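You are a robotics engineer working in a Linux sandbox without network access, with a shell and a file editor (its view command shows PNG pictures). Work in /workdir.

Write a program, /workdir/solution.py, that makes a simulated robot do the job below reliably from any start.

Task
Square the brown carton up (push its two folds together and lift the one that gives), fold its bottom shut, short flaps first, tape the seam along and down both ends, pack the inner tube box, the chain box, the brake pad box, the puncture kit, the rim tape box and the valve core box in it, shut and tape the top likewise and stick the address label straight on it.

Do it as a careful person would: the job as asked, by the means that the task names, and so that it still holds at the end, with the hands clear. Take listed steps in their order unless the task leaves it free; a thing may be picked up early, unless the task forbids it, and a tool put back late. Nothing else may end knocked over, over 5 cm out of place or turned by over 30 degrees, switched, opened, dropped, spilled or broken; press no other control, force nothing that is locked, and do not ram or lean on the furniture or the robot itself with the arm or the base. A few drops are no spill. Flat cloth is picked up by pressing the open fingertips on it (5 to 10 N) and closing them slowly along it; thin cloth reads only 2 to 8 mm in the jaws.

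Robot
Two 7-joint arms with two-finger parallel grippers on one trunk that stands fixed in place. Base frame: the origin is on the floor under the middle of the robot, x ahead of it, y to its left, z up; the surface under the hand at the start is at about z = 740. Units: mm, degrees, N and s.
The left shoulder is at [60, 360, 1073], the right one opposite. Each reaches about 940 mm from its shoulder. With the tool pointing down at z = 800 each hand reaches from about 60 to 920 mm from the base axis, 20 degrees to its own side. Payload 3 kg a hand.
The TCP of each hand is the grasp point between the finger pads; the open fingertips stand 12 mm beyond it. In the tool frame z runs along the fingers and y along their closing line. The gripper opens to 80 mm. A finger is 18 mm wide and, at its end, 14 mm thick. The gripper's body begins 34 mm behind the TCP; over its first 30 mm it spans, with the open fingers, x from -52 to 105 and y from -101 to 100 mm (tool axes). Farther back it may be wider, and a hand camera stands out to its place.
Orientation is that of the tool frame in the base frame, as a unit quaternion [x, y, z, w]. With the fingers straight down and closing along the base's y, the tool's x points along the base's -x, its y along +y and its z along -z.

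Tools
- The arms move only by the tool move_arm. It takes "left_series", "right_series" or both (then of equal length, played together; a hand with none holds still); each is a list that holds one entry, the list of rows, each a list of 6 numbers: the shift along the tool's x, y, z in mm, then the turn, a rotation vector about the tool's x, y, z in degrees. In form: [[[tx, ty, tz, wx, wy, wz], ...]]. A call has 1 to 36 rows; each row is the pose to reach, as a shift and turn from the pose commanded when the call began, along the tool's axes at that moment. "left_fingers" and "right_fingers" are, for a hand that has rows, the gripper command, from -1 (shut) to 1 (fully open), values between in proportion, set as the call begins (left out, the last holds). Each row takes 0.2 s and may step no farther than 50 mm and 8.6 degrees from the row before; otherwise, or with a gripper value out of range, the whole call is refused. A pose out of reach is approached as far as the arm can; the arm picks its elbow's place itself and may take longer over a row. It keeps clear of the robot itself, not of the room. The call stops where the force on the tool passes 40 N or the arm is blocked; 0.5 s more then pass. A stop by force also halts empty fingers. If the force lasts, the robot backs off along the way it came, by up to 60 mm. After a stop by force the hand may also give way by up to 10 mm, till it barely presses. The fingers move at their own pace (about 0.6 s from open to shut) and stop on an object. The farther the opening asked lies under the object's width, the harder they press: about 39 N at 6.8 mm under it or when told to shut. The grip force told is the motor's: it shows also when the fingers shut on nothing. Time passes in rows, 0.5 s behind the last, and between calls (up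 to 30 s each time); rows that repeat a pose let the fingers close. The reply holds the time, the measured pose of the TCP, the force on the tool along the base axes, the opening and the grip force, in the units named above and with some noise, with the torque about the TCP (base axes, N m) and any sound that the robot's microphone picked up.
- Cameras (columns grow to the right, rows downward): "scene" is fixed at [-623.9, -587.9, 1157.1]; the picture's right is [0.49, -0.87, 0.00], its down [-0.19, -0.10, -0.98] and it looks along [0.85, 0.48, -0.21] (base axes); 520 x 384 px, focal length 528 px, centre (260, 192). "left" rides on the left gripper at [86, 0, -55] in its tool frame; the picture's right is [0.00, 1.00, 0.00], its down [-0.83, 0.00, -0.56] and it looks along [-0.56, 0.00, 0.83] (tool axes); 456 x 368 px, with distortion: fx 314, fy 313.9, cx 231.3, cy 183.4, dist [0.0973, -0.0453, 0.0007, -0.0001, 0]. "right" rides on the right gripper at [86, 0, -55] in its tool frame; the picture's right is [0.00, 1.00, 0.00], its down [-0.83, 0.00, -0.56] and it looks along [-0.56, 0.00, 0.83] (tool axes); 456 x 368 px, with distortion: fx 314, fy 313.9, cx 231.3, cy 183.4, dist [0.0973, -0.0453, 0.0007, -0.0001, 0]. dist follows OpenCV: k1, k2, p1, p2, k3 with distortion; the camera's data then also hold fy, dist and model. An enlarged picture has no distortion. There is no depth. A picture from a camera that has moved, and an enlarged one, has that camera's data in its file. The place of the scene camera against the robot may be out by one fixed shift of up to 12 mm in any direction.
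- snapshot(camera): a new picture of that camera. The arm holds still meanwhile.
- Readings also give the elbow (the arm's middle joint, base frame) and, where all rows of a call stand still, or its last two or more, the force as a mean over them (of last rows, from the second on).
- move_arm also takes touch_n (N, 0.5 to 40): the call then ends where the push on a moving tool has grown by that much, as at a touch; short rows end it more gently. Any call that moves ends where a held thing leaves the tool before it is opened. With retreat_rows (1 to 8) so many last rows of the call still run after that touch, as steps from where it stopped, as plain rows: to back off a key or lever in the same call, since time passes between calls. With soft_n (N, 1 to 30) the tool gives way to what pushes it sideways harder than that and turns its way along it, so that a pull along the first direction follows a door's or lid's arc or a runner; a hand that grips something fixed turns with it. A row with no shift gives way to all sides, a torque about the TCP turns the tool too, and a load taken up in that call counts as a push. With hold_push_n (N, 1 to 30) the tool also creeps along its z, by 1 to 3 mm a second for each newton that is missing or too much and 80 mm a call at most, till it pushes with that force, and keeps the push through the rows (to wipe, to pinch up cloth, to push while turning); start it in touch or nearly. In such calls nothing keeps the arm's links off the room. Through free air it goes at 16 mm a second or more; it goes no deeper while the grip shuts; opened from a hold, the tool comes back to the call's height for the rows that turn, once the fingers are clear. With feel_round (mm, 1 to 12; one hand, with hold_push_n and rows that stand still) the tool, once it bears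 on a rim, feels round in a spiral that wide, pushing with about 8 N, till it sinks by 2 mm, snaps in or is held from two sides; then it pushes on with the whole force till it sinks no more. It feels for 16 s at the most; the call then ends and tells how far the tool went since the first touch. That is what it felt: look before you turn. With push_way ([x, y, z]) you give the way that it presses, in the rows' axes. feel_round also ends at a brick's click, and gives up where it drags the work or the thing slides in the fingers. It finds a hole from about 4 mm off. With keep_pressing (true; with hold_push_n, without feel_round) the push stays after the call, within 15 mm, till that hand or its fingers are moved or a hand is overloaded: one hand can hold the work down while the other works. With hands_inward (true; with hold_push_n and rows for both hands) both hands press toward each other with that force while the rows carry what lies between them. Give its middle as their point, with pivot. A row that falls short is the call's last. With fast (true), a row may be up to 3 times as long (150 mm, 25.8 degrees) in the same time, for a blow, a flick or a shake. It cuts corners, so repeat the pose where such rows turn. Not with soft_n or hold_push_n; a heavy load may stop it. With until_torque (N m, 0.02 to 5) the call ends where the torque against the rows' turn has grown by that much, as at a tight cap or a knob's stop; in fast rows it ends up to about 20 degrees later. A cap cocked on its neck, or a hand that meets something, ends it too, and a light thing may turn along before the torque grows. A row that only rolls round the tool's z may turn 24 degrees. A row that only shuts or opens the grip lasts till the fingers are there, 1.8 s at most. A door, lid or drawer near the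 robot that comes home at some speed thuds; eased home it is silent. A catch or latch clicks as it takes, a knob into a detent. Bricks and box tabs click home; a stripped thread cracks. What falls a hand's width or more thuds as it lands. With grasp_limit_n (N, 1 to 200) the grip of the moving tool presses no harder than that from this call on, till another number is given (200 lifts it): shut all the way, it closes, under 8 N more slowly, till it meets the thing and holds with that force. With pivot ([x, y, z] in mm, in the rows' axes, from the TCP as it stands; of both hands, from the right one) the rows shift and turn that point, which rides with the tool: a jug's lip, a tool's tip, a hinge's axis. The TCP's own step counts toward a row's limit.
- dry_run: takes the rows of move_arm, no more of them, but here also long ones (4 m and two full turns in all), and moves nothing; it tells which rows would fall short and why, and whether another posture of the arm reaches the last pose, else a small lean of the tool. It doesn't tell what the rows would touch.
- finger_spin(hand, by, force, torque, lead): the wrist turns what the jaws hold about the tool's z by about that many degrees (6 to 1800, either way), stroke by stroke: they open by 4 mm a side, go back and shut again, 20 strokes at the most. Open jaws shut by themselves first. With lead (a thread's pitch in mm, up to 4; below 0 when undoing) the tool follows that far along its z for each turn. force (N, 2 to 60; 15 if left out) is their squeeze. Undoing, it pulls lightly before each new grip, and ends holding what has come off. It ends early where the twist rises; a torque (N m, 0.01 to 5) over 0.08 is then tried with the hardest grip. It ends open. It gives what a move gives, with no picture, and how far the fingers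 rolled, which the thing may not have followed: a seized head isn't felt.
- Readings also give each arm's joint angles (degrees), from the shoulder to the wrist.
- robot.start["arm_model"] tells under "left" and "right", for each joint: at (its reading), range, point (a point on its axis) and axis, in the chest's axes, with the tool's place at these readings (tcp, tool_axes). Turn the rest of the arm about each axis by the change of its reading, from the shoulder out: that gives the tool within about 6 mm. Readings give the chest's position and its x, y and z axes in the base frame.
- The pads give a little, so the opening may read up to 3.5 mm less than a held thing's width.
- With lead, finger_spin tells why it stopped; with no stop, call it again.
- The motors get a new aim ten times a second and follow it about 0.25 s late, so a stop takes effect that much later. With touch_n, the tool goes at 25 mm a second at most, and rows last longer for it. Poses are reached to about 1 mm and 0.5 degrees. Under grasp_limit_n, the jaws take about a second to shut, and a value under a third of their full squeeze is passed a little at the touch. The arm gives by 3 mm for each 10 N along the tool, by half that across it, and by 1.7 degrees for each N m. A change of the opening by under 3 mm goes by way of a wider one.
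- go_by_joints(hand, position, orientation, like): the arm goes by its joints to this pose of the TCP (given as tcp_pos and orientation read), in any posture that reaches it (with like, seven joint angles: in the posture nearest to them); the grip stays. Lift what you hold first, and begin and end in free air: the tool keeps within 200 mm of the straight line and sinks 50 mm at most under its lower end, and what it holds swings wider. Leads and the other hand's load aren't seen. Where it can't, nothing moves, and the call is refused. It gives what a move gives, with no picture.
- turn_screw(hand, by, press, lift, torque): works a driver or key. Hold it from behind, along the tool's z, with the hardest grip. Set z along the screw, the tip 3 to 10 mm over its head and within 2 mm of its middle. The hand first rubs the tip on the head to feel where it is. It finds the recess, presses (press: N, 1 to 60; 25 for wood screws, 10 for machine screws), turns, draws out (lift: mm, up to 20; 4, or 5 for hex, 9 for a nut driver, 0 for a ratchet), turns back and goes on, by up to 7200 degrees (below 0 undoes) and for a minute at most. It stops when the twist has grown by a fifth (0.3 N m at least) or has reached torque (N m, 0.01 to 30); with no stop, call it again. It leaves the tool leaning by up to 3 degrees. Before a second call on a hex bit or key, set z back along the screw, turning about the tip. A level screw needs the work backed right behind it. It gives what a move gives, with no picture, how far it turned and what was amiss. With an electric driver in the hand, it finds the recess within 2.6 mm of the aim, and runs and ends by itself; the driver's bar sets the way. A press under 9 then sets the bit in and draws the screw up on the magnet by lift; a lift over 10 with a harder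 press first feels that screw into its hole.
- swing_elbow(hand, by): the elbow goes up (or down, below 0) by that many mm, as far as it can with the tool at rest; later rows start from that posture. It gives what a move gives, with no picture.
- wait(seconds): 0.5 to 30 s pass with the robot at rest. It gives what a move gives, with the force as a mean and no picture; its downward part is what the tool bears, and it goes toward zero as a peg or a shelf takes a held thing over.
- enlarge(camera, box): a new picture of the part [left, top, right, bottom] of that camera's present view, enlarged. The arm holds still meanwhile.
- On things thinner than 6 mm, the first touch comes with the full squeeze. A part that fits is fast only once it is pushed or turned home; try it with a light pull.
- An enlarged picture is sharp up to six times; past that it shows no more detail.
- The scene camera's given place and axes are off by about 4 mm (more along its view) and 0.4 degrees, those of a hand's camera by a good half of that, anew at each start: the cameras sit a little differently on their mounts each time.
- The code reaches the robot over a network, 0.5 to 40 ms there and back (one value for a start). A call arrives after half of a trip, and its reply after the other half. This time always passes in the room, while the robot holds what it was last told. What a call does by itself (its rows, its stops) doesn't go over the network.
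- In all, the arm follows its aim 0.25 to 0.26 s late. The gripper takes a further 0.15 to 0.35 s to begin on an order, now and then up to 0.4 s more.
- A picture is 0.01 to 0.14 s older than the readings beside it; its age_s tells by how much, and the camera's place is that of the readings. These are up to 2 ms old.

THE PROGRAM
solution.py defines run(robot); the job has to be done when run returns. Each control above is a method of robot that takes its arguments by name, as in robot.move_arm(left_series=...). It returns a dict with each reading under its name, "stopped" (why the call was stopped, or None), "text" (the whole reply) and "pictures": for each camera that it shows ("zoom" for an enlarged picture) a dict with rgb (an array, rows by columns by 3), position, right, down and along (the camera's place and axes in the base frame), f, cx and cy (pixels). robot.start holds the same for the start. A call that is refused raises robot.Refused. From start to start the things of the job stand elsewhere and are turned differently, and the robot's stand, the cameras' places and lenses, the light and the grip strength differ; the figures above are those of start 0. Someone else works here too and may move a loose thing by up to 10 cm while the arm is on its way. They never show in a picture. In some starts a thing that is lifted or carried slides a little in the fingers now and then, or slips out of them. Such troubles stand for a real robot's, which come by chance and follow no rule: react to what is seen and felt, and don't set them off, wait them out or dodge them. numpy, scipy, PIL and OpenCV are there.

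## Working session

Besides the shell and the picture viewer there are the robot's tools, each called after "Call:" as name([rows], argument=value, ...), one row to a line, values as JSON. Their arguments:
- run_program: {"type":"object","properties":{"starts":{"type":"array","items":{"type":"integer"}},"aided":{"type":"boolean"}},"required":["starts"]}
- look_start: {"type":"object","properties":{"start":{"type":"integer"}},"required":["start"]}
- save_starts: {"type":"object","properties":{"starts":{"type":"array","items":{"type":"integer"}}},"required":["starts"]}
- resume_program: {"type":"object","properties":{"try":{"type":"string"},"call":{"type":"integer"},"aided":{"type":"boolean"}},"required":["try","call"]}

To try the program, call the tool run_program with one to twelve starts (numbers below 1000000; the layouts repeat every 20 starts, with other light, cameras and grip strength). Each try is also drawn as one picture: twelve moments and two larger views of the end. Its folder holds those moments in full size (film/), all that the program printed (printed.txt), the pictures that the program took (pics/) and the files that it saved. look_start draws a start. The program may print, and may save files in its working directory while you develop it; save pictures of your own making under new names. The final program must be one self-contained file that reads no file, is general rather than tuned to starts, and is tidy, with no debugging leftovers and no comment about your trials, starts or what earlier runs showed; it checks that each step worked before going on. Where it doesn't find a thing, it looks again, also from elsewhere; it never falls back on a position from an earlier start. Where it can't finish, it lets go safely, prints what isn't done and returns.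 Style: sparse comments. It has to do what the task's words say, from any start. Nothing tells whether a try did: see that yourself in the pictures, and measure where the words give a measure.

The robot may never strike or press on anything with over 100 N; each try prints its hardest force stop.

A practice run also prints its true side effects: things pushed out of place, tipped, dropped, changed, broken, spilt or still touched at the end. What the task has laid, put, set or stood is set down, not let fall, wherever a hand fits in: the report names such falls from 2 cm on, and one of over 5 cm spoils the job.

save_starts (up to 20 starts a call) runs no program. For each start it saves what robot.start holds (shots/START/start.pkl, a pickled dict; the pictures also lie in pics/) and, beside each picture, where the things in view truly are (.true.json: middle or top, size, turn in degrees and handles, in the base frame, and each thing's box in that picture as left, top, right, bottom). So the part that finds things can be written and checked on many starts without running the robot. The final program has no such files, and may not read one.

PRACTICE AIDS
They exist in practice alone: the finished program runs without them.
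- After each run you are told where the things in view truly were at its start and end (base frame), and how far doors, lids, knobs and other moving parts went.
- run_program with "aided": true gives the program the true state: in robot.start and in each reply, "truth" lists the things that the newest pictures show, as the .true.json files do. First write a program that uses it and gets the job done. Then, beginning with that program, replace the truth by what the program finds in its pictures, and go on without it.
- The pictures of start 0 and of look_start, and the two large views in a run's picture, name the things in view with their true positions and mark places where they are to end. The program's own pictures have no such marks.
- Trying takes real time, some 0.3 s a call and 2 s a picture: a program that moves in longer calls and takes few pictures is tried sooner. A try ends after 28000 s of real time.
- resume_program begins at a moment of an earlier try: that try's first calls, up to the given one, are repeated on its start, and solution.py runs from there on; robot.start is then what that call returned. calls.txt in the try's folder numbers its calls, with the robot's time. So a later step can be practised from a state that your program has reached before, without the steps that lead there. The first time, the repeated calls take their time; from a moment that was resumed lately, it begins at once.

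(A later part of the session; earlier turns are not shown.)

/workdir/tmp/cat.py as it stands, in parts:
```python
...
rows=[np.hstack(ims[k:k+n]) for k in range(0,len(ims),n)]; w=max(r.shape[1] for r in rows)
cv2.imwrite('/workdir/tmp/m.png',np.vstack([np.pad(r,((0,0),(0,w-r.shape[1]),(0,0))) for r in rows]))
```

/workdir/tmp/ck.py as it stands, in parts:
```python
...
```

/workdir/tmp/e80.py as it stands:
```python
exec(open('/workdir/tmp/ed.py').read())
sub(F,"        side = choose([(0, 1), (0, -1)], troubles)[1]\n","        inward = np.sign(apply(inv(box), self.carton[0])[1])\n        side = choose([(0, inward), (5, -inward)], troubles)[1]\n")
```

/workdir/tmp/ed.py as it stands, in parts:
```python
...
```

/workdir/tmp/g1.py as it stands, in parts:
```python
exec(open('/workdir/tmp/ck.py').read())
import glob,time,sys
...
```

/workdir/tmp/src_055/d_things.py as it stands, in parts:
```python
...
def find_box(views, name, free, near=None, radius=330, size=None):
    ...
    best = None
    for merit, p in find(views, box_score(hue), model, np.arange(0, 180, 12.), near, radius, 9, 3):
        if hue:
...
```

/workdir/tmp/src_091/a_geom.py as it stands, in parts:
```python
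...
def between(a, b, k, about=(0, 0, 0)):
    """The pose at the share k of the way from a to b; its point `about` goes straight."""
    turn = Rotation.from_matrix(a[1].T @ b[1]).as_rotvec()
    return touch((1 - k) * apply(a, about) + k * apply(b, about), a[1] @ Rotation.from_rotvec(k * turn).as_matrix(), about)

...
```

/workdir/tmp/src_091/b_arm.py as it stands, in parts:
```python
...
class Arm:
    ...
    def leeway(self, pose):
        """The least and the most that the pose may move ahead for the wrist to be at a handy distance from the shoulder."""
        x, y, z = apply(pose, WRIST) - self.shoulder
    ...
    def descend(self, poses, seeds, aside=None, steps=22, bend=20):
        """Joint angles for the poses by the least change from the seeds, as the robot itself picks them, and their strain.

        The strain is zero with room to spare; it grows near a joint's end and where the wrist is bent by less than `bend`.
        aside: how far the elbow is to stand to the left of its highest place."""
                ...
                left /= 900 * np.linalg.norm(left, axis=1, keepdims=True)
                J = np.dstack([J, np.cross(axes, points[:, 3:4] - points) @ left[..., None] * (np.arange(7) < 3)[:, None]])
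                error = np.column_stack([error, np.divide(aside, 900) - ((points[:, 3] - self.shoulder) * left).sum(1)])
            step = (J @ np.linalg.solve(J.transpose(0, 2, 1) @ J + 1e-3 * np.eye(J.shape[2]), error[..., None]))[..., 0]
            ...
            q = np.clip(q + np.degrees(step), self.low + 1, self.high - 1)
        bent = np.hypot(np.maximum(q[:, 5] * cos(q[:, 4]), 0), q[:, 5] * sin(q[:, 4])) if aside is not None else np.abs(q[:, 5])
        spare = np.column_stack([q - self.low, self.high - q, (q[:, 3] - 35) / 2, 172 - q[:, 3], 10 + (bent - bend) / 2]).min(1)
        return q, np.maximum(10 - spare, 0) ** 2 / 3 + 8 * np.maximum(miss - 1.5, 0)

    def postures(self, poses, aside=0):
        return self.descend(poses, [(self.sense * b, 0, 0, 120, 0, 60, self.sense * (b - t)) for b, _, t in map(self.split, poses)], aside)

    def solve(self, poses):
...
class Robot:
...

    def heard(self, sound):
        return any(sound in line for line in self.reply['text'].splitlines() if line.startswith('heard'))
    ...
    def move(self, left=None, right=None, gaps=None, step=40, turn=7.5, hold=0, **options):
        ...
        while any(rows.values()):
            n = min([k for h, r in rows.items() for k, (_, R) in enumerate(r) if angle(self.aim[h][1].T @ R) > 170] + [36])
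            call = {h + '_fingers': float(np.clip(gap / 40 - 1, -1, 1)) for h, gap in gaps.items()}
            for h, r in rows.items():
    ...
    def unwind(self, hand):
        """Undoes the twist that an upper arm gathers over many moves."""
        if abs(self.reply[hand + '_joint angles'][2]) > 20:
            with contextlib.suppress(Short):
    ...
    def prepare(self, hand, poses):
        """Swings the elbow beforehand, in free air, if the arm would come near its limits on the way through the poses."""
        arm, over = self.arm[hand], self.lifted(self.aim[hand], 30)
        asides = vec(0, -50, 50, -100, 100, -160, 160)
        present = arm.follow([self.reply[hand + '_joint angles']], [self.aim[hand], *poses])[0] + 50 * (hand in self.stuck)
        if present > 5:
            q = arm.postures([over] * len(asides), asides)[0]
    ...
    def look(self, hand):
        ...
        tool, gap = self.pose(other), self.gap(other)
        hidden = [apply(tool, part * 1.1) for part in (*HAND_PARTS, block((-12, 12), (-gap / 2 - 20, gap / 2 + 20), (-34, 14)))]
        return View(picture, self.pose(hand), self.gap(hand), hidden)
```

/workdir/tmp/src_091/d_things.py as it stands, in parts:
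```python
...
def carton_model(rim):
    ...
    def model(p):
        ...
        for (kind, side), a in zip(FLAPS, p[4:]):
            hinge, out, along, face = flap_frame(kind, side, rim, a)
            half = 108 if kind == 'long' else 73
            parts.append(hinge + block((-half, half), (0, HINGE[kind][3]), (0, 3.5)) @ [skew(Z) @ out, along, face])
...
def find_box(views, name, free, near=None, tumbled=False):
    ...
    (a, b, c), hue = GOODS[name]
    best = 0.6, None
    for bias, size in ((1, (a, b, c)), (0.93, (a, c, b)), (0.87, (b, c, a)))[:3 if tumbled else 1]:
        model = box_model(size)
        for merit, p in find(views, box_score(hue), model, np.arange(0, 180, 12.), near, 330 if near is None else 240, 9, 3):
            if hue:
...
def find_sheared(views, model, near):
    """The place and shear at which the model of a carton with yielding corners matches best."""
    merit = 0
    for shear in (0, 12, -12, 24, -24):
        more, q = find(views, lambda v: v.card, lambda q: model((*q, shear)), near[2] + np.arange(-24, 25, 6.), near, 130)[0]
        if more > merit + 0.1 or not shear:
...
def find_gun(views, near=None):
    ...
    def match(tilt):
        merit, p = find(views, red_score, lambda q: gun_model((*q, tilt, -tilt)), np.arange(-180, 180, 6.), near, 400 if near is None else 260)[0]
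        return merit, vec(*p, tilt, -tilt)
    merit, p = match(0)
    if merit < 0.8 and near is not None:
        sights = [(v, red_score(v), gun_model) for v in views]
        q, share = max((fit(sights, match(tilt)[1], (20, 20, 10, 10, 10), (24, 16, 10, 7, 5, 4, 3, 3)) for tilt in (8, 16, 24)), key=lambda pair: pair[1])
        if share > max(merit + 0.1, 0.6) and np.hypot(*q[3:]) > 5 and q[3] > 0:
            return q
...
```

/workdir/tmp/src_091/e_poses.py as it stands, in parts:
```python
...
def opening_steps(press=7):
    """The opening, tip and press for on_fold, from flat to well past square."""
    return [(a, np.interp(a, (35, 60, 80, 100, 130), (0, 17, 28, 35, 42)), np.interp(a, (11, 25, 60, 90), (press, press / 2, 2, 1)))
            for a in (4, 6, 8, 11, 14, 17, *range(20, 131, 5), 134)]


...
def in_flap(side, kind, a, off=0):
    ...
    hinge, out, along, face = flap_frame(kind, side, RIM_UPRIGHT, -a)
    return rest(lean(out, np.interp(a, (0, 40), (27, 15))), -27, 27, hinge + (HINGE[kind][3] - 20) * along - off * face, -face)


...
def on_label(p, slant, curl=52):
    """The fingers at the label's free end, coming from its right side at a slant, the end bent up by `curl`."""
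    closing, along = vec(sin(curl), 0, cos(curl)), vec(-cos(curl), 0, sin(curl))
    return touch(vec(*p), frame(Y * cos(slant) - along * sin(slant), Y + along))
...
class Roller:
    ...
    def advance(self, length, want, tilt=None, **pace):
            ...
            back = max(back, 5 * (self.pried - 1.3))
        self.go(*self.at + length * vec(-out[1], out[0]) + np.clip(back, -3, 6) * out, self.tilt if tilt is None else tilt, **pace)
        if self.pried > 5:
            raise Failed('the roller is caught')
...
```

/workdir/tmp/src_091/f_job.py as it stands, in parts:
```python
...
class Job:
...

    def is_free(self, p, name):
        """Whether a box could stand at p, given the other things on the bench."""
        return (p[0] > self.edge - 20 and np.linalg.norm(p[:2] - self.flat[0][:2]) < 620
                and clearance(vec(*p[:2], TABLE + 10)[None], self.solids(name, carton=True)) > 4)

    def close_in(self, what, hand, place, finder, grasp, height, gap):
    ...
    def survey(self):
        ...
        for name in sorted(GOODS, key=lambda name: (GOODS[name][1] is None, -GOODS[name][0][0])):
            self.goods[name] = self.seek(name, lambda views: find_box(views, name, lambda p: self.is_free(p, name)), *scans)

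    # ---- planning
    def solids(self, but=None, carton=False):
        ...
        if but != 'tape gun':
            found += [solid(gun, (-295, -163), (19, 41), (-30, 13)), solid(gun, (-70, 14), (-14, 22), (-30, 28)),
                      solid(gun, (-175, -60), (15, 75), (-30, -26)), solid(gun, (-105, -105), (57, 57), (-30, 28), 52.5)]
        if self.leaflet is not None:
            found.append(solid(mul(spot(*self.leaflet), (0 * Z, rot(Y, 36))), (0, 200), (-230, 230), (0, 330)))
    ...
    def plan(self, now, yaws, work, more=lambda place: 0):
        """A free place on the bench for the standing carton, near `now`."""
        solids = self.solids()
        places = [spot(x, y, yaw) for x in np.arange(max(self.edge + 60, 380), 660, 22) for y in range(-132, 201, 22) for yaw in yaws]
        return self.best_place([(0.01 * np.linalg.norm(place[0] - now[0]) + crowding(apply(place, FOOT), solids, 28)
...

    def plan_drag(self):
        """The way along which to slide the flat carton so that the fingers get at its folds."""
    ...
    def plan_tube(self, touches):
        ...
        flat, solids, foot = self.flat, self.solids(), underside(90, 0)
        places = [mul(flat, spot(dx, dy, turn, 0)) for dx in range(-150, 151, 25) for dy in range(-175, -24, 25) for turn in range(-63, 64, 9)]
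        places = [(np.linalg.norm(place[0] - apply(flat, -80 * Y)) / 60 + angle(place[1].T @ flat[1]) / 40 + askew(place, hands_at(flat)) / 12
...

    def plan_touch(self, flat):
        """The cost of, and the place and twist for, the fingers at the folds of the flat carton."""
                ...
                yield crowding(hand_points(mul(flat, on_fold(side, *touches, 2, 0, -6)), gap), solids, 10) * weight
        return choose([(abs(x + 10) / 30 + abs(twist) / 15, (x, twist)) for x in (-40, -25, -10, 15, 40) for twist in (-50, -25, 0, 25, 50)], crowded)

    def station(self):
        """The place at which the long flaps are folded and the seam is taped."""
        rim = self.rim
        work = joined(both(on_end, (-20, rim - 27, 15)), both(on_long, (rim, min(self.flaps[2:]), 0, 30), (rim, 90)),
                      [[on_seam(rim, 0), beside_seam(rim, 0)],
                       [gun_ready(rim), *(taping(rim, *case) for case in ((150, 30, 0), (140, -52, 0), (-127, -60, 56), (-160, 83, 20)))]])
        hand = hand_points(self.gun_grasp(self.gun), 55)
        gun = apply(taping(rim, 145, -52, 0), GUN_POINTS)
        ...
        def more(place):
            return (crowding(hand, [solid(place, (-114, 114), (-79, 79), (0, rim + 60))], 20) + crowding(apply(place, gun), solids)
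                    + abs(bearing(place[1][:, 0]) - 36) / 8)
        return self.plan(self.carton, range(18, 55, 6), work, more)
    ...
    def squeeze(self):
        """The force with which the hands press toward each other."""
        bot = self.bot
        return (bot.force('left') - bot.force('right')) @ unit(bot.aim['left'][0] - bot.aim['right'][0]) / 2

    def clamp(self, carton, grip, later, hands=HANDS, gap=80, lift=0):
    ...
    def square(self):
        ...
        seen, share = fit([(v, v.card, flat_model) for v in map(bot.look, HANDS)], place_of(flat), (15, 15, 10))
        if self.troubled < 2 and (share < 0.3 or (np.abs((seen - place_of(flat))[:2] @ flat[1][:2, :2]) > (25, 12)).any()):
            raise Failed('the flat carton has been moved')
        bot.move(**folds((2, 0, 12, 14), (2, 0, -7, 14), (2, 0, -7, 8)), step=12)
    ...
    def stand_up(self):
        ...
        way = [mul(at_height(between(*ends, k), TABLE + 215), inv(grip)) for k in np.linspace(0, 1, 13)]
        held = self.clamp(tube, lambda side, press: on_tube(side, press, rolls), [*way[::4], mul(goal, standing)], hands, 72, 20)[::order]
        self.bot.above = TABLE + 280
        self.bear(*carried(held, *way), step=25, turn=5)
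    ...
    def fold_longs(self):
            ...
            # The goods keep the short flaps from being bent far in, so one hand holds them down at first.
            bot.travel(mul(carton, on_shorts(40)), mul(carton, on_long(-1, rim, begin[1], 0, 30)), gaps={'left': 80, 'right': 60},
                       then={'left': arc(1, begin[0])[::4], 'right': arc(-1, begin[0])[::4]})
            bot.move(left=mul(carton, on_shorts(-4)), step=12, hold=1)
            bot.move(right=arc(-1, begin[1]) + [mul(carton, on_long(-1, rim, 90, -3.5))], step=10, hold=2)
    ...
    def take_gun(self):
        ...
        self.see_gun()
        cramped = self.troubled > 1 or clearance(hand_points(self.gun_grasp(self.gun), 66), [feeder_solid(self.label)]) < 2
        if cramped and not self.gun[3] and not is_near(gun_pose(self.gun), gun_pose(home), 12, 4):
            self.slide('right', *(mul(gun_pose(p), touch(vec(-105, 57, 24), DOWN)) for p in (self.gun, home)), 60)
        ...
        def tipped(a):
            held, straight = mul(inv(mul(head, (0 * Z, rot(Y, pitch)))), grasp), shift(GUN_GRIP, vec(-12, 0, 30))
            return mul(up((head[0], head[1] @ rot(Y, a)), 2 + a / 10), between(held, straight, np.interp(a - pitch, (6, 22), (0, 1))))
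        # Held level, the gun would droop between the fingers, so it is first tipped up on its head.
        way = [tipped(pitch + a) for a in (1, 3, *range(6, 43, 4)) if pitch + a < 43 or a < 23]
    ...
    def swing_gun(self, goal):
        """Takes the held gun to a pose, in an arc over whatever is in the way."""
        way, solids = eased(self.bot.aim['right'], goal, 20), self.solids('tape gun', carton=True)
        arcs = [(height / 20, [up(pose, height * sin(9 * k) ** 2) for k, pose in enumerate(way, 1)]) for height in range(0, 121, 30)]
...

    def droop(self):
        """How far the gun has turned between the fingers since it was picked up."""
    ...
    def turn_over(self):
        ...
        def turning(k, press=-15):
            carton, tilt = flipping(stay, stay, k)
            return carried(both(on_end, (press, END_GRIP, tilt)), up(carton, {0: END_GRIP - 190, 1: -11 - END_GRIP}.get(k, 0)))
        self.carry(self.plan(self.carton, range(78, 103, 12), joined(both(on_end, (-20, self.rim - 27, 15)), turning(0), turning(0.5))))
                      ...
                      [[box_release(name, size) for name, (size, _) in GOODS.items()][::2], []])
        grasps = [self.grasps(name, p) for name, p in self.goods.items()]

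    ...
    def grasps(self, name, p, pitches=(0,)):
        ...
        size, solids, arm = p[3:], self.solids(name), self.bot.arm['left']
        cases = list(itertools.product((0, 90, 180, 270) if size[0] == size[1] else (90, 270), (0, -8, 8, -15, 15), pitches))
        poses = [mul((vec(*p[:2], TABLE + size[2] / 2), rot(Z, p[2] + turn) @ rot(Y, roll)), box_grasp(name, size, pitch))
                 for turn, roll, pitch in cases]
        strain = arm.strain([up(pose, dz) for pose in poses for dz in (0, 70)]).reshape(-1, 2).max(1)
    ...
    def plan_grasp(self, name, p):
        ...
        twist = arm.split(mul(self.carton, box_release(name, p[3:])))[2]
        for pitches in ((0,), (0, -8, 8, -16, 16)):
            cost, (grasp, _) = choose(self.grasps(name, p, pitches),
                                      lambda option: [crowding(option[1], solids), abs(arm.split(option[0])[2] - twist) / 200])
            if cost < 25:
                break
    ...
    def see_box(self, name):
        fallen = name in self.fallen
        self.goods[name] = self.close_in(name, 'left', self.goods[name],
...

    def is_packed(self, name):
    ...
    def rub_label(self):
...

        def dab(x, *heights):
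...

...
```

```bash
cd /workdir; cat > tmp/e1.py <<'EOF'
exec(open('/workdir/tmp/ed.py').read())
sub(A,"""    turn = Rotation.from_matrix(a[1].T @ b[1]).as_rotvec()
    return touch((1 - k) * apply(a, about) + k * apply(b, about), a[1] @ Rotation.from_rotvec(k * turn).as_matrix(), about)""",
"""    turn = Rotation.from_rotvec(k * Rotation.from_matrix(a[1].T @ b[1]).as_rotvec())
    return touch((1 - k) * apply(a, about) + k * apply(b, about), a[1] @ turn.as_matrix(), about)""")
sub(B,'"""The least and the most that the pose may move ahead for the wrist to be at a handy distance from the shoulder."""',
 '"""The least and most that the pose may move ahead with the wrist at a handy distance from the shoulder."""')
sub(B,'''"""Joint angles for the poses by the least change from the seeds, as the robot itself picks them, and their strain.

        The strain is zero with room to spare; it grows near a joint's end and where the wrist is bent by less than `bend`.''',
'''"""Joint angles for the poses by the least change from the seeds, as the robot picks them, and their strain.

        The strain grows from zero near a joint's end and where the wrist is bent by less than `bend`.''')
sub(B,"""                J = np.dstack([J, np.cross(axes, points[:, 3:4] - points) @ left[..., None] * (np.arange(7) < 3)[:, None]])
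""","""                swing = np.cross(axes, points[:, 3:4] - points) @ left[..., None]
                J = np.dstack([J, swing * (np.arange(7) < 3)[:, None]])
""")
sub(B,"""        bent = np.hypot(np.maximum(q[:, 5] * cos(q[:, 4]), 0), q[:, 5] * sin(q[:, 4])) if aside is not None else np.abs(q[:, 5])
        spare = np.column_stack([q - self.low, self.high - q, (q[:, 3] - 35) / 2, 172 - q[:, 3], 10 + (bent - bend) / 2]).min(1)
        return q, np.maximum(10 - spare, 0) ** 2""","""        elbow, roll, wrist = q[:, 3:6].T
        bent = np.abs(wrist) if aside is None else np.hypot(np.maximum(wrist * cos(roll), 0), wrist * sin(roll))
        spare = np.column_stack([q - self.low, self.high - q, (elbow - 35) / 2, 172 - elbow, 10 + (bent - bend) / 2])
        return q, np.maximum(10 - spare.min(1), 0) ** 2""")
sub(B,"""        return self.descend(poses, [(self.sense * b, 0, 0, 120, 0, 60, self.sense * (b - t)) for b, _, t in map(self.split, poses)], aside)
""","""        seeds = [(self.sense * b, 0, 0, 120, 0, 60, self.sense * (b - t)) for b, _, t in map(self.split, poses)]
        return self.descend(poses, seeds, aside)
""")
sub(B,"""            n = min([k for h, r in rows.items() for k, (_, R) in enumerate(r) if angle(self.aim[h][1].T @ R) > 170] + [36])
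""","""            half_turns = [k for h, r in rows.items() for k, (_, R) in enumerate(r) if angle(self.aim[h][1].T @ R) > 170]
            n = min([36, *half_turns])
""")
sub(B,'"""Swings the elbow beforehand, in free air, if the arm would come near its limits on the way through the poses."""',
 '"""Swings the elbow beforehand, in free air, if the poses would bring the arm near its limits."""')
sub(B,"""        present = arm.follow([self.reply[hand + '_joint angles']], [self.aim[hand], *poses])[0] + 50 * (hand in self.stuck)
""","""        present = arm.follow([self.joints(hand)], [self.aim[hand], *poses])[0] + 50 * (hand in self.stuck)
""")
sub(B,"abs(self.reply[hand + '_joint angles'][2])","abs(self.joints(hand)[2])")
sub(B,"""    def heard(self, sound):""","""    def joints(self, hand):
        return self.reply[hand + '_joint angles']

    def heard(self, sound):""")
sub(B,"""        hidden = [apply(tool, part * 1.1) for part in (*HAND_PARTS, block((-12, 12), (-gap / 2 - 20, gap / 2 + 20), (-34, 14)))]
""","""        fingers = block((-12, 12), (-gap / 2 - 20, gap / 2 + 20), (-34, 14))
        hidden = [apply(tool, part * 1.1) for part in (*HAND_PARTS, fingers)]
""")
sub(D,"""    best = 0.6, None
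    for bias""","""    best, radius = (0.6, None), 330 if near is None else 240
    for bias""")
sub(D,"near, 330 if near is None else 240, 9, 3)","near, radius, 9, 3)")
sub(D,"""    merit = 0
    for shear""","""    merit, yaws = 0, near[2] + np.arange(-24, 25, 6.)
    for shear""")
sub(D,"model((*q, shear)), near[2] + np.arange(-24, 25, 6.), near","model((*q, shear)), yaws, near")
sub(D,"""        merit, p = find(views, red_score, lambda q: gun_model((*q, tilt, -tilt)), np.arange(-180, 180, 6.), near, 400 if near is None else 260)[0]
""","""        merit, p = find(views, red_score, lambda q: gun_model((*q, tilt, -tilt)), np.arange(-180, 180, 6.),
                        near, 400 if near is None else 260)[0]
""")
sub(D,"""        q, share = max((fit(sights, match(tilt)[1], (20, 20, 10, 10, 10), (24, 16, 10, 7, 5, 4, 3, 3)) for tilt in (8, 16, 24)), key=lambda pair: pair[1])
""","""        fits = [fit(sights, match(tilt)[1], (20, 20, 10, 10, 10), (24, 16, 10, 7, 5, 4, 3, 3)) for tilt in (8, 16, 24)]
        q, share = max(fits, key=lambda pair: pair[1])
""")
sub(E,"""    return [(a, np.interp(a, (35, 60, 80, 100, 130), (0, 17, 28, 35, 42)), np.interp(a, (11, 25, 60, 90), (press, press / 2, 2, 1)))
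""","""    return [(a, np.interp(a, (35, 60, 80, 100, 130), (0, 17, 28, 35, 42)),
             np.interp(a, (11, 25, 60, 90), (press, press / 2, 2, 1)))
""")
sub(E,"""    return rest(lean(out, np.interp(a, (0, 40), (27, 15))), -27, 27, hinge + (HINGE[kind][3] - 20) * along - off * face, -face)
""","""    p = hinge + (HINGE[kind][3] - 20) * along - off * face
    return rest(lean(out, np.interp(a, (0, 40), (27, 15))), -27, 27, p, -face)
""")
sub(E,"""        self.go(*self.at + length * vec(-out[1], out[0]) + np.clip(back, -3, 6) * out, self.tilt if tilt is None else tilt, **pace)
""","""        x, z = self.at + length * vec(-out[1], out[0]) + np.clip(back, -3, 6) * out
        self.go(x, z, self.tilt if tilt is None else tilt, **pace)
""")
sub(E,"closing, along = vec(sin(curl), 0, cos(curl)), vec(-cos(curl), 0, sin(curl))","along = vec(-cos(curl), 0, sin(curl))")
sub(F,"""        hinge, out, along, face = flap_frame(kind, side, rim, a)
        half""","""        hinge, _, along, face = flap_frame(kind, side, rim, a)
        half""")
sub(F,"""            self.goods[name] = self.seek(name, lambda views: find_box(views, name, lambda p: self.is_free(p, name)), *scans)
""","""            self.goods[name] = self.seek(name, functools.partial(self.find_box, name), *scans)
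""")
sub(F,"""    def is_free(self, p, name):
        \"\"\"Whether a box could stand at p, given the other things on the bench.\"\"\"
        return (p[0] > self.edge - 20 and np.linalg.norm(p[:2] - self.flat[0][:2]) < 620
                and clearance(vec(*p[:2], TABLE + 10)[None], self.solids(name, carton=True)) > 4)
""","""    def find_box(self, name, views, near=None):
        \"\"\"Looks for a box where it could stand, given the other things on the bench.\"\"\"
        def is_free(p):
            return (p[0] > self.edge - 20 and np.linalg.norm(p[:2] - self.flat[0][:2]) < 620
                    and clearance(vec(*p[:2], TABLE + 10)[None], self.solids(name, carton=True)) > 4)
        return find_box(views, name, is_free, near, name in self.fallen)
""")
cut(F,"""        fallen = name in self.fallen
""","    def is_packed","""        p, height = self.goods[name], 150 if name in self.fallen else 45
        self.goods[name] = self.close_in(name, 'left', p, functools.partial(self.find_box, name),
                                         functools.partial(self.plan_grasp, name), height, min(80, p[4] + 16))

""")
cut(F,"""        solids = self.solids()
        places = [spot(x, y, yaw) for x""","    def plan_drag","""        def cost(place):
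            foot = apply(place, FOOT)
            return (0.01 * np.linalg.norm(place[0] - now[0]) + crowding(foot, solids, 28)
                    + max(0, self.edge + 5 - foot[:, 0].min()) / 6)
        solids, xs = self.solids(), np.arange(max(self.edge + 60, 380), 660, 22)
        places = [spot(*p) for p in itertools.product(xs, range(-132, 201, 22), yaws)]
        return self.best_place([(cost(place), place) for place in places], work, more=more)

""")
cut(F,"""        places = [mul(flat, spot(dx, dy, turn, 0))""","    def plan_touch","""        hands = hands_at(flat)

        def cost(place):
            return (np.linalg.norm(place[0] - apply(flat, -80 * Y)) / 60 + angle(place[1].T @ flat[1]) / 40
                    + askew(place, hands) / 12 + crowding(apply(place, foot), solids)
                    + max(0, self.edge + 70 - place[0][0]) / 3)

        def swept(a, tip):
            fingers = [hand_points(on_fold(side, *touches, a, tip, 0), 50 - 30 * side) for side in (1, -1)]
            return np.vstack([underside(a, tip), *fingers])

        def on_the_way(place):
            return max(crowding(apply(sliding(flat, place, a), points), solids, 8) for a, points in passing)
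        passing = [(a, swept(a, tip)) for a, tip, _ in opening_steps()[10::3]]
        moves = itertools.product(range(-150, 151, 25), range(-175, -24, 25), range(-63, 64, 9))
        places = [mul(flat, spot(*move, 0)) for move in moves]
        work = joined(both(on_fold, (*touches, *LOWERING[0]), (*touches, *LOWERING[-1])),
                      both(on_tube, (-18, (-30, -30))))
        return self.best_place([(cost(place), place) for place in places], work, hands, on_the_way)

""")
sub(F,"""        return choose([(abs(x + 10) / 30 + abs(twist) / 15, (x, twist)) for x in (-40, -25, -10, 15, 40) for twist in (-50, -25, 0, 25, 50)], crowded)
""","""        options = itertools.product((-40, -25, -10, 15, 40), (-50, -25, 0, 25, 50))
        return choose([(abs(x + 10) / 30 + abs(twist) / 15, (x, twist)) for x, twist in options], crowded)
""")
sub(F,"""        rim = self.rim
        work = joined(both(on_end, (-20, rim - 27, 15)),""","""        rim = self.rim
        rolling = [taping(rim, *case) for case in ((150, 30, 0), (140, -52, 0), (-127, -60, 56), (-160, 83, 20))]
        work = joined(both(on_end, (-20, rim - 27, 15)),""")
sub(F,"""                      [[on_seam(rim, 0), beside_seam(rim, 0)],
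                       [gun_ready(rim), *(taping(rim, *case) for case in ((150, 30, 0), (140, -52, 0), (-127, -60, 56), (-160, 83, 20)))]])
""","""                      [[on_seam(rim, 0), beside_seam(rim, 0)], [gun_ready(rim), *rolling]])
""")
sub(F,"""            return (crowding(hand, [solid(place, (-114, 114), (-79, 79), (0, rim + 60))], 20) + crowding(apply(place, gun), solids)
                    + abs(""","""            return (crowding(hand, [solid(place, (-114, 114), (-79, 79), (0, rim + 60))], 20)
                    + crowding(apply(place, gun), solids) + abs(""")
sub(F,"""        if self.troubled < 2 and (share < 0.3 or (np.abs((seen - place_of(flat))[:2] @ flat[1][:2, :2]) > (25, 12)).any()):
""","""        moved = np.abs(apply(inv(flat), spot(*seen)[0])[:2])
        if self.troubled < 2 and (share < 0.3 or (moved > (25, 12)).any()):
""")
sub(F,"""        held = self.clamp(tube, lambda side, press: on_tube(side, press, rolls), [*way[::4], mul(goal, standing)], hands, 72, 20)[::order]
""","""        later = [*way[::4], mul(goal, standing)]
        held = self.clamp(tube, functools.partial(on_tube, rolls=rolls), later, hands, 72, 20)[::order]
""")
sub(F,"""            bot.travel(mul(carton, on_shorts(40)), mul(carton, on_long(-1, rim, begin[1], 0, 30)), gaps={'left': 80, 'right': 60},
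""","""            bot.travel(mul(carton, on_shorts(40)), mul(carton, on_long(-1, rim, begin[1], 0, 30)),
                       gaps={'left': 80, 'right': 60},
""")
sub(F,"""        bot = self.bot
        rising, sinking = ([on_tail(q, a) for a in range(0, 66, 5)] + [shift(on_tail(q, 90), 90 * Z - 170 * heading(q[2]))] for q in (p, goal))
""","""        def arc(q):
            return [*(on_tail(q, a) for a in range(0, 66, 5)), shift(on_tail(q, 90), 90 * Z - 170 * heading(q[2]))]
        bot, rising, sinking = self.bot, arc(p), arc(goal)
""")
sub(F,"""        cramped = self.troubled > 1 or clearance(hand_points(self.gun_grasp(self.gun), 66), [feeder_solid(self.label)]) < 2
        if cramped and not""","""        room = clearance(hand_points(self.gun_grasp(self.gun), 66), [feeder_solid(self.label)])
        cramped = self.troubled > 1 or room < 2
        if cramped and not""")
sub(F,"""            return mul(up((head[0], head[1] @ rot(Y, a)), 2 + a / 10), between(held, straight, np.interp(a - pitch, (6, 22), (0, 1))))
""","""            grip = between(held, straight, np.interp(a - pitch, (6, 22), (0, 1)))
            return mul(up((head[0], head[1] @ rot(Y, a)), 2 + a / 10), grip)
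""")
cut(F,"""        way, solids = eased(self.bot.aim['right'], goal, 20)""","    def droop","""        def arc(height):
            return [up(pose, height * sin(9 * k) ** 2) for k, pose in enumerate(way, 1)]

        def troubles(poses):
            yield crowding(np.vstack([apply(pose, GUN_POINTS) for pose in poses[2:-4]]), solids, 35)
        way, solids = eased(self.bot.aim['right'], goal, 20), self.solids('tape gun', carton=True)
        self.bot.move(right=choose([(height / 20, arc(height)) for height in range(0, 121, 30)], troubles)[1])

""")
cut(F,"""            return carried(both(on_end, (press, END_GRIP, tilt)), up(carton, {0""","        grasps = [self.grasps","""            carton = up(carton, {0: END_GRIP - 190, 1: -11 - END_GRIP}.get(k, 0))
            return carried(both(on_end, (press, END_GRIP, tilt)), carton)
        work = joined(both(on_end, (-20, self.rim - 27, 15)), turning(0), turning(0.5))
        self.carry(self.plan(self.carton, range(78, 103, 12), work))
        self.see_carton()
        work = joined(turning(1), both(in_flap, ('long', 0, 12), ('long', 115), ('short', 0, 12), ('short', 120)),
                      both(on_short, (rim, SPLAYED, 0, 20), (rim, 135)),
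                      [[box_release(name, size) for name, (size, _) in GOODS.items()][::2], []])
""")
sub(F,"""        cases = list(itertools.product((0, 90, 180, 270) if size[0] == size[1] else (90, 270), (0, -8, 8, -15, 15), pitches))
        poses = [mul((vec(*p[:2], TABLE + size[2] / 2), rot(Z, p[2] + turn) @ rot(Y, roll)), box_grasp(name, size, pitch))
""","""        middle, turns = vec(*p[:2], TABLE + size[2] / 2), (0, 90, 180, 270) if size[0] == size[1] else (90, 270)
        cases = list(itertools.product(turns, (0, -8, 8, -15, 15), pitches))
        poses = [mul((middle, rot(Z, p[2] + turn) @ rot(Y, roll)), box_grasp(name, size, pitch))
""")
sub(F,"""            return [mul(spot(*self.stuck_at[:2], yaw), rest(lean(Y, 0), -19, 19, vec(x, 0, LID + dz), Z)) for dz in heights]
""","""            return [mul(label, rest(lean(Y, 0), -19, 19, vec(x, 0, LID + dz), Z)) for dz in heights]
""")
sub(F,"""        yaw = place_of(self.carton)[2]

        def dab""","""        yaw = place_of(self.carton)[2]
        label = spot(*self.stuck_at[:2], yaw)

        def dab""")
cut(F,"        return [('find the things'","","""        return [('find the things', self.survey),
                ('square the carton', self.square),
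                ('stand it bottom up', self.stand_up),
                *self.closing('bottom'),
                ('turn it upright', self.turn_over),
                ('open the top flaps', self.splay),
                *((f'pack the {name}', functools.partial(self.pack, name)) for name in GOODS),
                ('look at the carton', self.see_carton),
                *self.closing('top'),
                ('stick the label on', self.stick_label),
                ('press the label down', self.rub_label)]
""")
sub(F,"    def steps(self):","""    def closing(self, side):
        return [(f'fold the short {side} flaps', self.fold_shorts),
                ('move it within reach of the tape gun', self.to_station),
                (f'fold the long {side} flaps', self.fold_longs),
                (f'tape the {side}', self.tape)]

    def steps(self):""")
EOF
python3 tmp/e1.py
cat > tmp/wrapl.py <<'EOF'
import tokenize,io,glob,ast,sys
for f in sorted(glob.glob('/workdir/src/*.py')):
    s0=s=open(f).read(); skip=set()
    while True:
        L=s.split('\n'); bad=[i+1 for i,l in enumerate(L) if len(l)>120 and l not in skip]
        if not bad: break
        n=bad[0]; st=[]; c=[]; prev=None
        for t in tokenize.generate_tokens(io.StringIO(s).readline):
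            if t.start[0]>n: break
            if t.start[0]==n and st and prev is not None and prev.start[0]==n:
                pen=None
                if prev.string==',' and t.type!=tokenize.NL: pen=1
                elif t.string in('for',): pen=0
                elif t.string in('+','and','or','if'): pen=2
                if pen is not None and t.start[1]<=121 and st[-1]+len(L[n-1])-t.start[1]<=120:
                    c.append((len(st)*3+pen+abs(t.start[1]-85)/100,t.start[1],st[-1]))
            if t.type==tokenize.OP and t.string in'([{': st.append(t.end[1])
            elif t.type==tokenize.OP and t.string in')]}': st.pop()
            prev=t
        if not c: skip.add(L[n-1]); print('SKIP',f,L[n-1]); continue
        _,col,ind=min(c); l=L[n-1]; L[n-1]=l[:col].rstrip()+'\n'+' '*ind+l[col:]; print(L[n-1]); s='\n'.join(L)
    assert ast.dump(ast.parse(s))==ast.dump(ast.parse(s0)); open(f,'w').write(s)
EOF
python3 tmp/wrapl.py
```

```text
              np.vstack([block((x,), (-15, 15), (z,))
                         for x, z in ((89, -51), (105, -64), (70, -58), (90, -85), (30, -73))]),
            ends = [np.r_[pose[0], tilt, twist] for pose in (self.aim[hand], goal)
                    for _, tilt, twist in [self.arm[hand].split(pose)]]
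    return np.array([CREASE + x * X + k * fold for x in np.linspace(-127, 127, 12)
                     for k in np.linspace(0, 1, 10) for fold in folds])
                      solid(gun, (-175, -60), (15, 75), (-30, -26)),
                      solid(gun, (-105, -105), (57, 57), (-30, 28), 52.5)]
            return {hand: [mul(place, on_flat(side, press)) for place in places]
                    for hand, side, press in zip(hands, (1, -1), presses)}
        bot.travel(**{hand: poses[0] for hand, poses in on(presses - 25, self.flat).items()},
                   gaps=80, then=on(presses, *way))
            return {hand: [mul(sliding(flat, tube, case[0] + 90 * slid), on_fold(side, *touches, *case))
                           for case in cases]
        p = self.seek('squared carton', lambda views: find_tube(views, place_of(self.tube)),
                      *self.around(self.tube, 157))
        work = joined(carried(both(on_tube, (-15, rolls)), standing)[::order],
                      both(on_short, (self.rim, 0), (self.rim, 170)),
                                      lambda option: [crowding(option[1], solids),
                                                      abs(arm.split(option[0])[2] - twist) / 200])
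            yield crowding(hand_points(push(side)[-1], p[4] + 18),
                           solids) + self.bot.arm['left'].strain(push(side)).max()
            self.label = self.seek('address label', lambda views: find_label(views, self.label),
                                   lambda: over_label(260), lambda: over_label(400))
            self.stuck_at = self.seek('address label',
                                      lambda views: find_label(views, place_of(self.carton), TABLE + LID),
```

```bash
cd /workdir; cat > tmp/e1.py <<'EOF'
exec(open('/workdir/tmp/ed.py').read())
sub(F,"""            yield crowding(hand_points(push(side)[-1], p[4] + 18),
                           solids) + self.bot""","""            yield crowding(hand_points(push(side)[-1], p[4] + 18), solids)
            yield self.bot""")
cut(F,"        for pitches in ((0,), (0, -8","            if cost < 25","""
        def troubles(option):
            yield crowding(option[1], solids)
            yield abs(arm.split(option[0])[2] - twist) / 200
        for pitches in ((0,), (0, -8, 8, -16, 16)):
            cost, (grasp, _) = choose(self.grasps(name, p, pitches), troubles)
""")
sub(F,"""            found += [solid(gun, (-295, -163), (19, 41), (-30, 13)), solid(gun, (-70, 14), (-14, 22), (-30, 28)),
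""","""            found += [solid(gun, (-295, -163), (19, 41), (-30, 13)),
                      solid(gun, (-70, 14), (-14, 22), (-30, 28)),
""")
sub(F,"""                           for case in cases]
                    for hand, side""","""                           for case in cases] for hand, side""")
EOF
python3 tmp/e1.py; awk 'length>120{print FILENAME":"FNR": "$0}' src/*.py; grep -n "is_free\|find_box" dev/*.py tmp/rv.py | head; cat dev/wrap.py | head -120
```

```text
dev/h.py:138:    G.update(find_flat=lambda *a:place_of(job.flat),find_gun=lambda *a:gun0.copy(),find_label=lambda v,near=None,z=815:vec(*near),find_box=lambda v,n,free,near,*a:near.copy(),
dev/mock.py:46: find_box=lambda v,n,free,*a,**k:(free(vec(*T[n]['centre'][:2],0)),vec(*T[n]['centre'][:2],T[n]['yaw']))[1],
dev/mock_more.py:2:G['find_box']=lambda v,n,free,*a,**k:(free(vec(*T[n]['centre'][:2],0)),vec(*T[n]['centre'][:2],T[n]['yaw'],*G['GOODS'][n][0]))[1]
dev/wrap.py:72:    wrapf('find_box', lambda p, n, *a: box_model(p[3:])(p), lambda p, n, *a: terr(px, n, p[:2], p[2], 90 if 'rim' in n else 180))

# ================= dev wrapper
import sys, pickle, base64, time, builtins, traceback
np.set_printoptions(precision=1, suppress=True, linewidth=200)
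_log = open('log.txt', 'w')
def print(*a): builtins.print(*a); log('PRINT', *a)
def log(*a): builtins.print(*a, file=_log, flush=True)
class Proxy:
    def __init__(s, r, n=0, start=None):
        s.r, s.n, s.Refused, s.truth, s.t = r, n, r.Refused, {}, 0
        s.start = {**(start or {}), **r.start}
    def __getattr__(s, name):
        def call(**k):
            rep = getattr(s.r, name)(**k); s.n += 1; s.t = rep.get('time_s', s.t)
            if name in ('snapshot', 'enlarge'):
                for t in rep.get('truth') or []: s.truth[t['name']] = t; t['n'] = s.n
            elif name != 'dry_run' and (VERBOSE or rep.get('stopped')):
                log('    %d %s %.0fs' % (s.n, name[:4], s.t), *['%s %s F%s g%.0f%s %s' % (h[0], np.round(rep[h + '_tcp_pos']).astype(int), vec(*rep[h + '_ft_force']), rep[h + '_finger_gap'], ' T%s' % np.round(100 * vec(*rep[h + '_torque']) @ Rotation.from_quat(rep[h + '_orientation']).as_matrix()).astype(int) if h == 'right' and 18 < rep[h + '_finger_gap'] < 25 else '', np.round(rep[h + '_joint angles']).astype(int).tolist() if VERBOSE > 1 or rep.get('stopped') or name != 'move_arm' or len(k.get(h + '_series', [[]])[0]) > 9 else '') for h in HANDS if VERBOSE > 1 or rep.get('stopped') or h + '_series' in k or k.get('hand') == h], str(rep.get('stopped') or '')[:150])
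            if name == 'dry_run' and 'every row' not in rep['text']: log('    %d DRY' % s.n, rep['text'][:260])
            if name == 'move_arm' and not rep.get('stopped'):
                t = [l for l in rep['text'].split('\n') if 'short' in l or 'reach' in l]
                if t: log('    %d TEXT' % s.n, ' '.join(t)[:300])
            snd = [l for l in rep.get('text', '').split('\n') if 'sound' in l.lower() or 'heard' in l.lower()]
            if snd and set(snd[0][7:].split(', ')) != {'rip'}: log('    %d SOUND' % s.n, snd)
            return rep
        return call
def true_carton(px):
    T = px.truth; o = []
    if 'brown carton' in T:
        t = T['brown carton']; o.append('C%s y%s t%s' % (t['centre'], t['yaw'], t['tilt']))
    for n, t in sorted(T.items()):
        if 'now' in t and t['n'] >= px.n - 1: o.append('%s=%g' % (''.join(w[0] for w in n.split()[2:]), t['now']))
    return ' '.join(o)
def shot(px, tag, views, parts):
    ims = []
    for v in views:
        im = v.rgb.copy()
        if parts is not None:
            for p in outline_points(v, parts)[3]: cv2.circle(im, (int(round(p[0])), int(round(p[1]))), 1, (255, 0, 255), -1)
        ims.append(im)
    cv2.imwrite('v%03d_%s.png' % (px.n, tag), np.hstack(ims)[:, :, ::-1])
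    pickle.dump([(v.picture, v.tool, v.gap_, v.hidden) for v in views], open('v%03d_%s.pkl' % (px.n, tag), 'wb'))
_vi = View.__init__
def _vi2(s, picture, tool, gap, hidden=()):
    _vi(s, picture, tool, gap, hidden); s.picture, s.tool, s.gap_, s.hidden = picture, tool, gap, hidden
View.__init__ = _vi2
def terr(px, name, xy, yaw, per=180):
    t = px.truth.get(name)
    return '' if not t else 'err %s %.1f' % (np.array(xy) - t['centre'][:2], wrap(yaw - t['yaw'], per))
def hook(px):
    g = globals()
    def wrapf(name, model, extra):
        f = g[name]
        def w(views, *a, **k):
            t0 = time.process_time(); p = f(views, *a, **k)
            log('  %d %s' % (px.n, name), a[0] if a and isinstance(a[0], str) else '', None if p is None else vec(*p), '' if p is None and name != 'find_carton' else extra(p, *a), '%.1fs' % (time.process_time() - t0))
            if len(views) < 4 or p is None or name == 'find_flat': shot(px, name[5:], views, None if p is None else model(p, *a))
            return p
        g[name] = w
    def flat_err(p, *a):
        t = px.truth.get('brown carton'); return terr(px, 'brown carton', p[:2], p[2] - 90, 360)
    def carton_err(p, *a):
        t = px.truth.get('brown carton')
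        if not t or p is None: return true_carton(px)
        d = (vec(*t['centre'][:2], 0) - vec(*p[:2], 0)) @ rot(Z, p[2])
        return 'err [%.1f %.1f] %.1f | ' % (d[0] - 0 * sin(p[3]), abs(d[1]) - 76.75, wrap(p[2] - t['yaw'], 180)) + true_carton(px)
    wrapf('find_flat', lambda p, *a: flat_model(p), flat_err)
    wrapf('find_tube', lambda p, *a: tube_model(p), lambda p, *a: flat_err(p) + ' ' + true_carton(px))
    wrapf('find_carton', lambda p, rim, *a: carton_model(rim)(p), carton_err)
    wrapf('find_gun', lambda p, *a: gun_model(p), lambda p, *a: terr(px, 'red tape gun', apply(gun_pose(p), (-140, 48, 0))[:2], p[2]))
    wrapf('find_label', lambda p, near=None, z=LABEL_Z: rigid(LABEL, z=z)(p), lambda p, *a: terr(px, 'address label', p[:2], p[2] - 90))
    wrapf('find_box', lambda p, n, *a: box_model(p[3:])(p), lambda p, n, *a: terr(px, n, p[:2], p[2], 90 if 'rim' in n else 180))
    plan = Job.best_place
    def plan2(s, *a, **k):
        t0 = time.process_time(); r = plan(s, *a, **k); log('  plan', place_of(r), 'cost %.1f' % LASTC[0], '%.1fs' % (time.process_time() - t0)); return r
    Job.best_place = plan2
    ft = g['fit']
    def fit2(sights, guess, spread, *a):
        r = ft(sights, guess, spread, *a)
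        if sys._getframe(1).f_code.co_name == 'square': log('  hover', r[0] - guess, 'share %.2f' % r[1]); shot(px, 'hover', [s[0] for s in sights], flat_model(r[0]))
        return r
    g['fit'] = fit2
    tc = g['tape_contrast']
    def tc2(vs, c, rim):
        r = tc(vs, c, rim); log('  %d tape_contrast %.2f' % (px.n, r)); shot(px, 'ends', vs, None); pickle.dump((c, rim), open('v%03d_endspose.pkl' % px.n, 'wb')); return r
    g['tape_contrast'] = tc2
    rg = Roller.go
    def rg2(s, *a, **k):
        rg(s, *a, **k); log('  R %d' % px.n, '%.0f,%.0f t%d n%.0f F%.1f,%.1f g%.1f' % (*s.at, s.tilt, s.normal, *s.push, s.pried), 'SNAP' * s.bot.heard('snap') + '~' * s.bot.heard('rip'))
    Roller.go = rg2
    dr = Job.droop
    def dr2(s):
        r = dr(s); t = px.truth.get('red tape gun'); log('  G droop %.1f' % r, t and t['tilt'], 'grip', s.bot.reply['right_grasp_force'], s.handle); return r
    Job.droop = dr2
    ch = g['choose']
    def ch2(*a):
        r = ch(*a); LASTC[0] = r[0]
        if not isinstance(r[1], tuple) or isinstance(r[1][0], (int, float)): log('  choose', r)
        return r
    g['choose'] = ch2
LASTC = [0]
def run(robot):
    ck = pickle.loads(base64.b64decode(RESUME)) if RESUME else None
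    px = Proxy(robot, ck['n'] if ck else 0, ck and ck['start']); hook(px)
    job = Job(px); first = 0
    if ck:
        job.__dict__.update(ck['job']); job.bot.__dict__.update(ck['bot']); first = ck['i']
        if job.gun is not None and len(job.gun) == 3: job.gun = vec(*job.gun, 0, 0)
    try:
        if 'experiment' in globals(): return experiment(job, px)
        for i, (name, step) in enumerate(job.steps()):
            if i < first: continue
            if i > LAST: break
            pickle.dump({'n': px.n, 'i': i, 'start': {k: px.start[k] for k in ('arm_model', 'chest position')},
                         'job': {k: v for k, v in job.__dict__.items() if k != 'bot'},
                         'bot': {k: getattr(job.bot, k) for k in ('aim', 'above')}}, open('ck%02d.pkl' % i, 'wb'))
            log('== %d %s (call %d, %.0fs)' % (i, name, px.n, px.t))
            if hasattr(job, 'attempt'): job.attempt(name, step)
            else: step()
        log('DONE', px.n, px.t)
```

```bash
cd /workdir; sed -i 's/if not isinstance(r\[1\], tuple) or isinstance(r\[1\]\[0\], (int, float)): log/if not isinstance(r[1], (tuple, list)) or isinstance(r[1][0], (int, float)): log/' dev/wrap.py; python3 dev/b.py; cat tmp/rv.py; cat > tmp/sw.py <<'EOF'
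exec(open('/workdir/tmp/ck.py').read())
import glob,os
runs=sorted(os.path.basename(d) for d in glob.glob('/workdir/runs/09[01]_*'))
seen=set(); ims=[]
for r in runs:
    lay=int(r.split('start')[1])%20
    if lay in seen: continue
    seen.add(lay)
    j=loadck(r,6); g=j.gun
    grasp=shift(j.gun_grasp(g),4*gun_pose(g)[1][:,0])
    head = mul(spot(*g[:3]), (16 * X, np.eye(3)))
    start=(grasp[0]+300*Z, head[1]@rot(Y,55)@GUN_GRIP[1])
    j.bot.aim['right']=start; got=[]
    j.bot.move=lambda right:got.append(right)
    j.swing_gun(mul(j.carton,gun_ready(j.rim)))
    im=np.full((330,400,3),255,np.uint8)
    P=lambda p:np.round(np.c_[(500-np.atleast_2d(p)[:,1])*0.38,(1000-np.atleast_2d(p)[:,0])*0.38]).astype(np.int32)
    cv2.line(im,tuple(P([j.edge,600])[0]),tuple(P([j.edge,-600])[0]),(0,0,0))
    for (c,R),h,rad in j.solids(carton=True):
        cv2.polylines(im,[cv2.convexHull(P(c+block(*[(-a-rad*(i<2),a+rad*(i<2)) for i,a in enumerate(h)])@R.T))],True,(90,90,90))
    zs=[]
    for k,p in enumerate(got[0]):
        G=mul(p,inv(GUN_GRIP)); a,b,c=apply(G,[(0,0,0),(-116,52,0),(-295,30,0)]); zs.append(a[2]-TABLE)
        if k%2==0: cv2.polylines(im,[P(np.array([a,b,c]))],False,(255,160,160)); 
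        cv2.circle(im,tuple(P(b)[0]),2,(0,0,255),-1)
    cv2.putText(im,'%s z %d %d %d'%(r[9:],zs[0],max(zs),zs[-1]),(3,320),0,0.45,(0,0,0))
    ims.append(im)
ims+=[ims[0]*0]*(-len(ims)%5)
cv2.imwrite('/workdir/tmp/m.png',np.vstack([np.hstack(ims[i:i+5]) for i in range(0,len(ims),5)]))
EOF
python3 tmp/sw.py
```

```text
exec(open('/workdir/tmp/o.py').read())
def views(f): return [View(p,t,g,hidden=h) for p,t,g,h in pickle.load(open(f,'rb'))]
```

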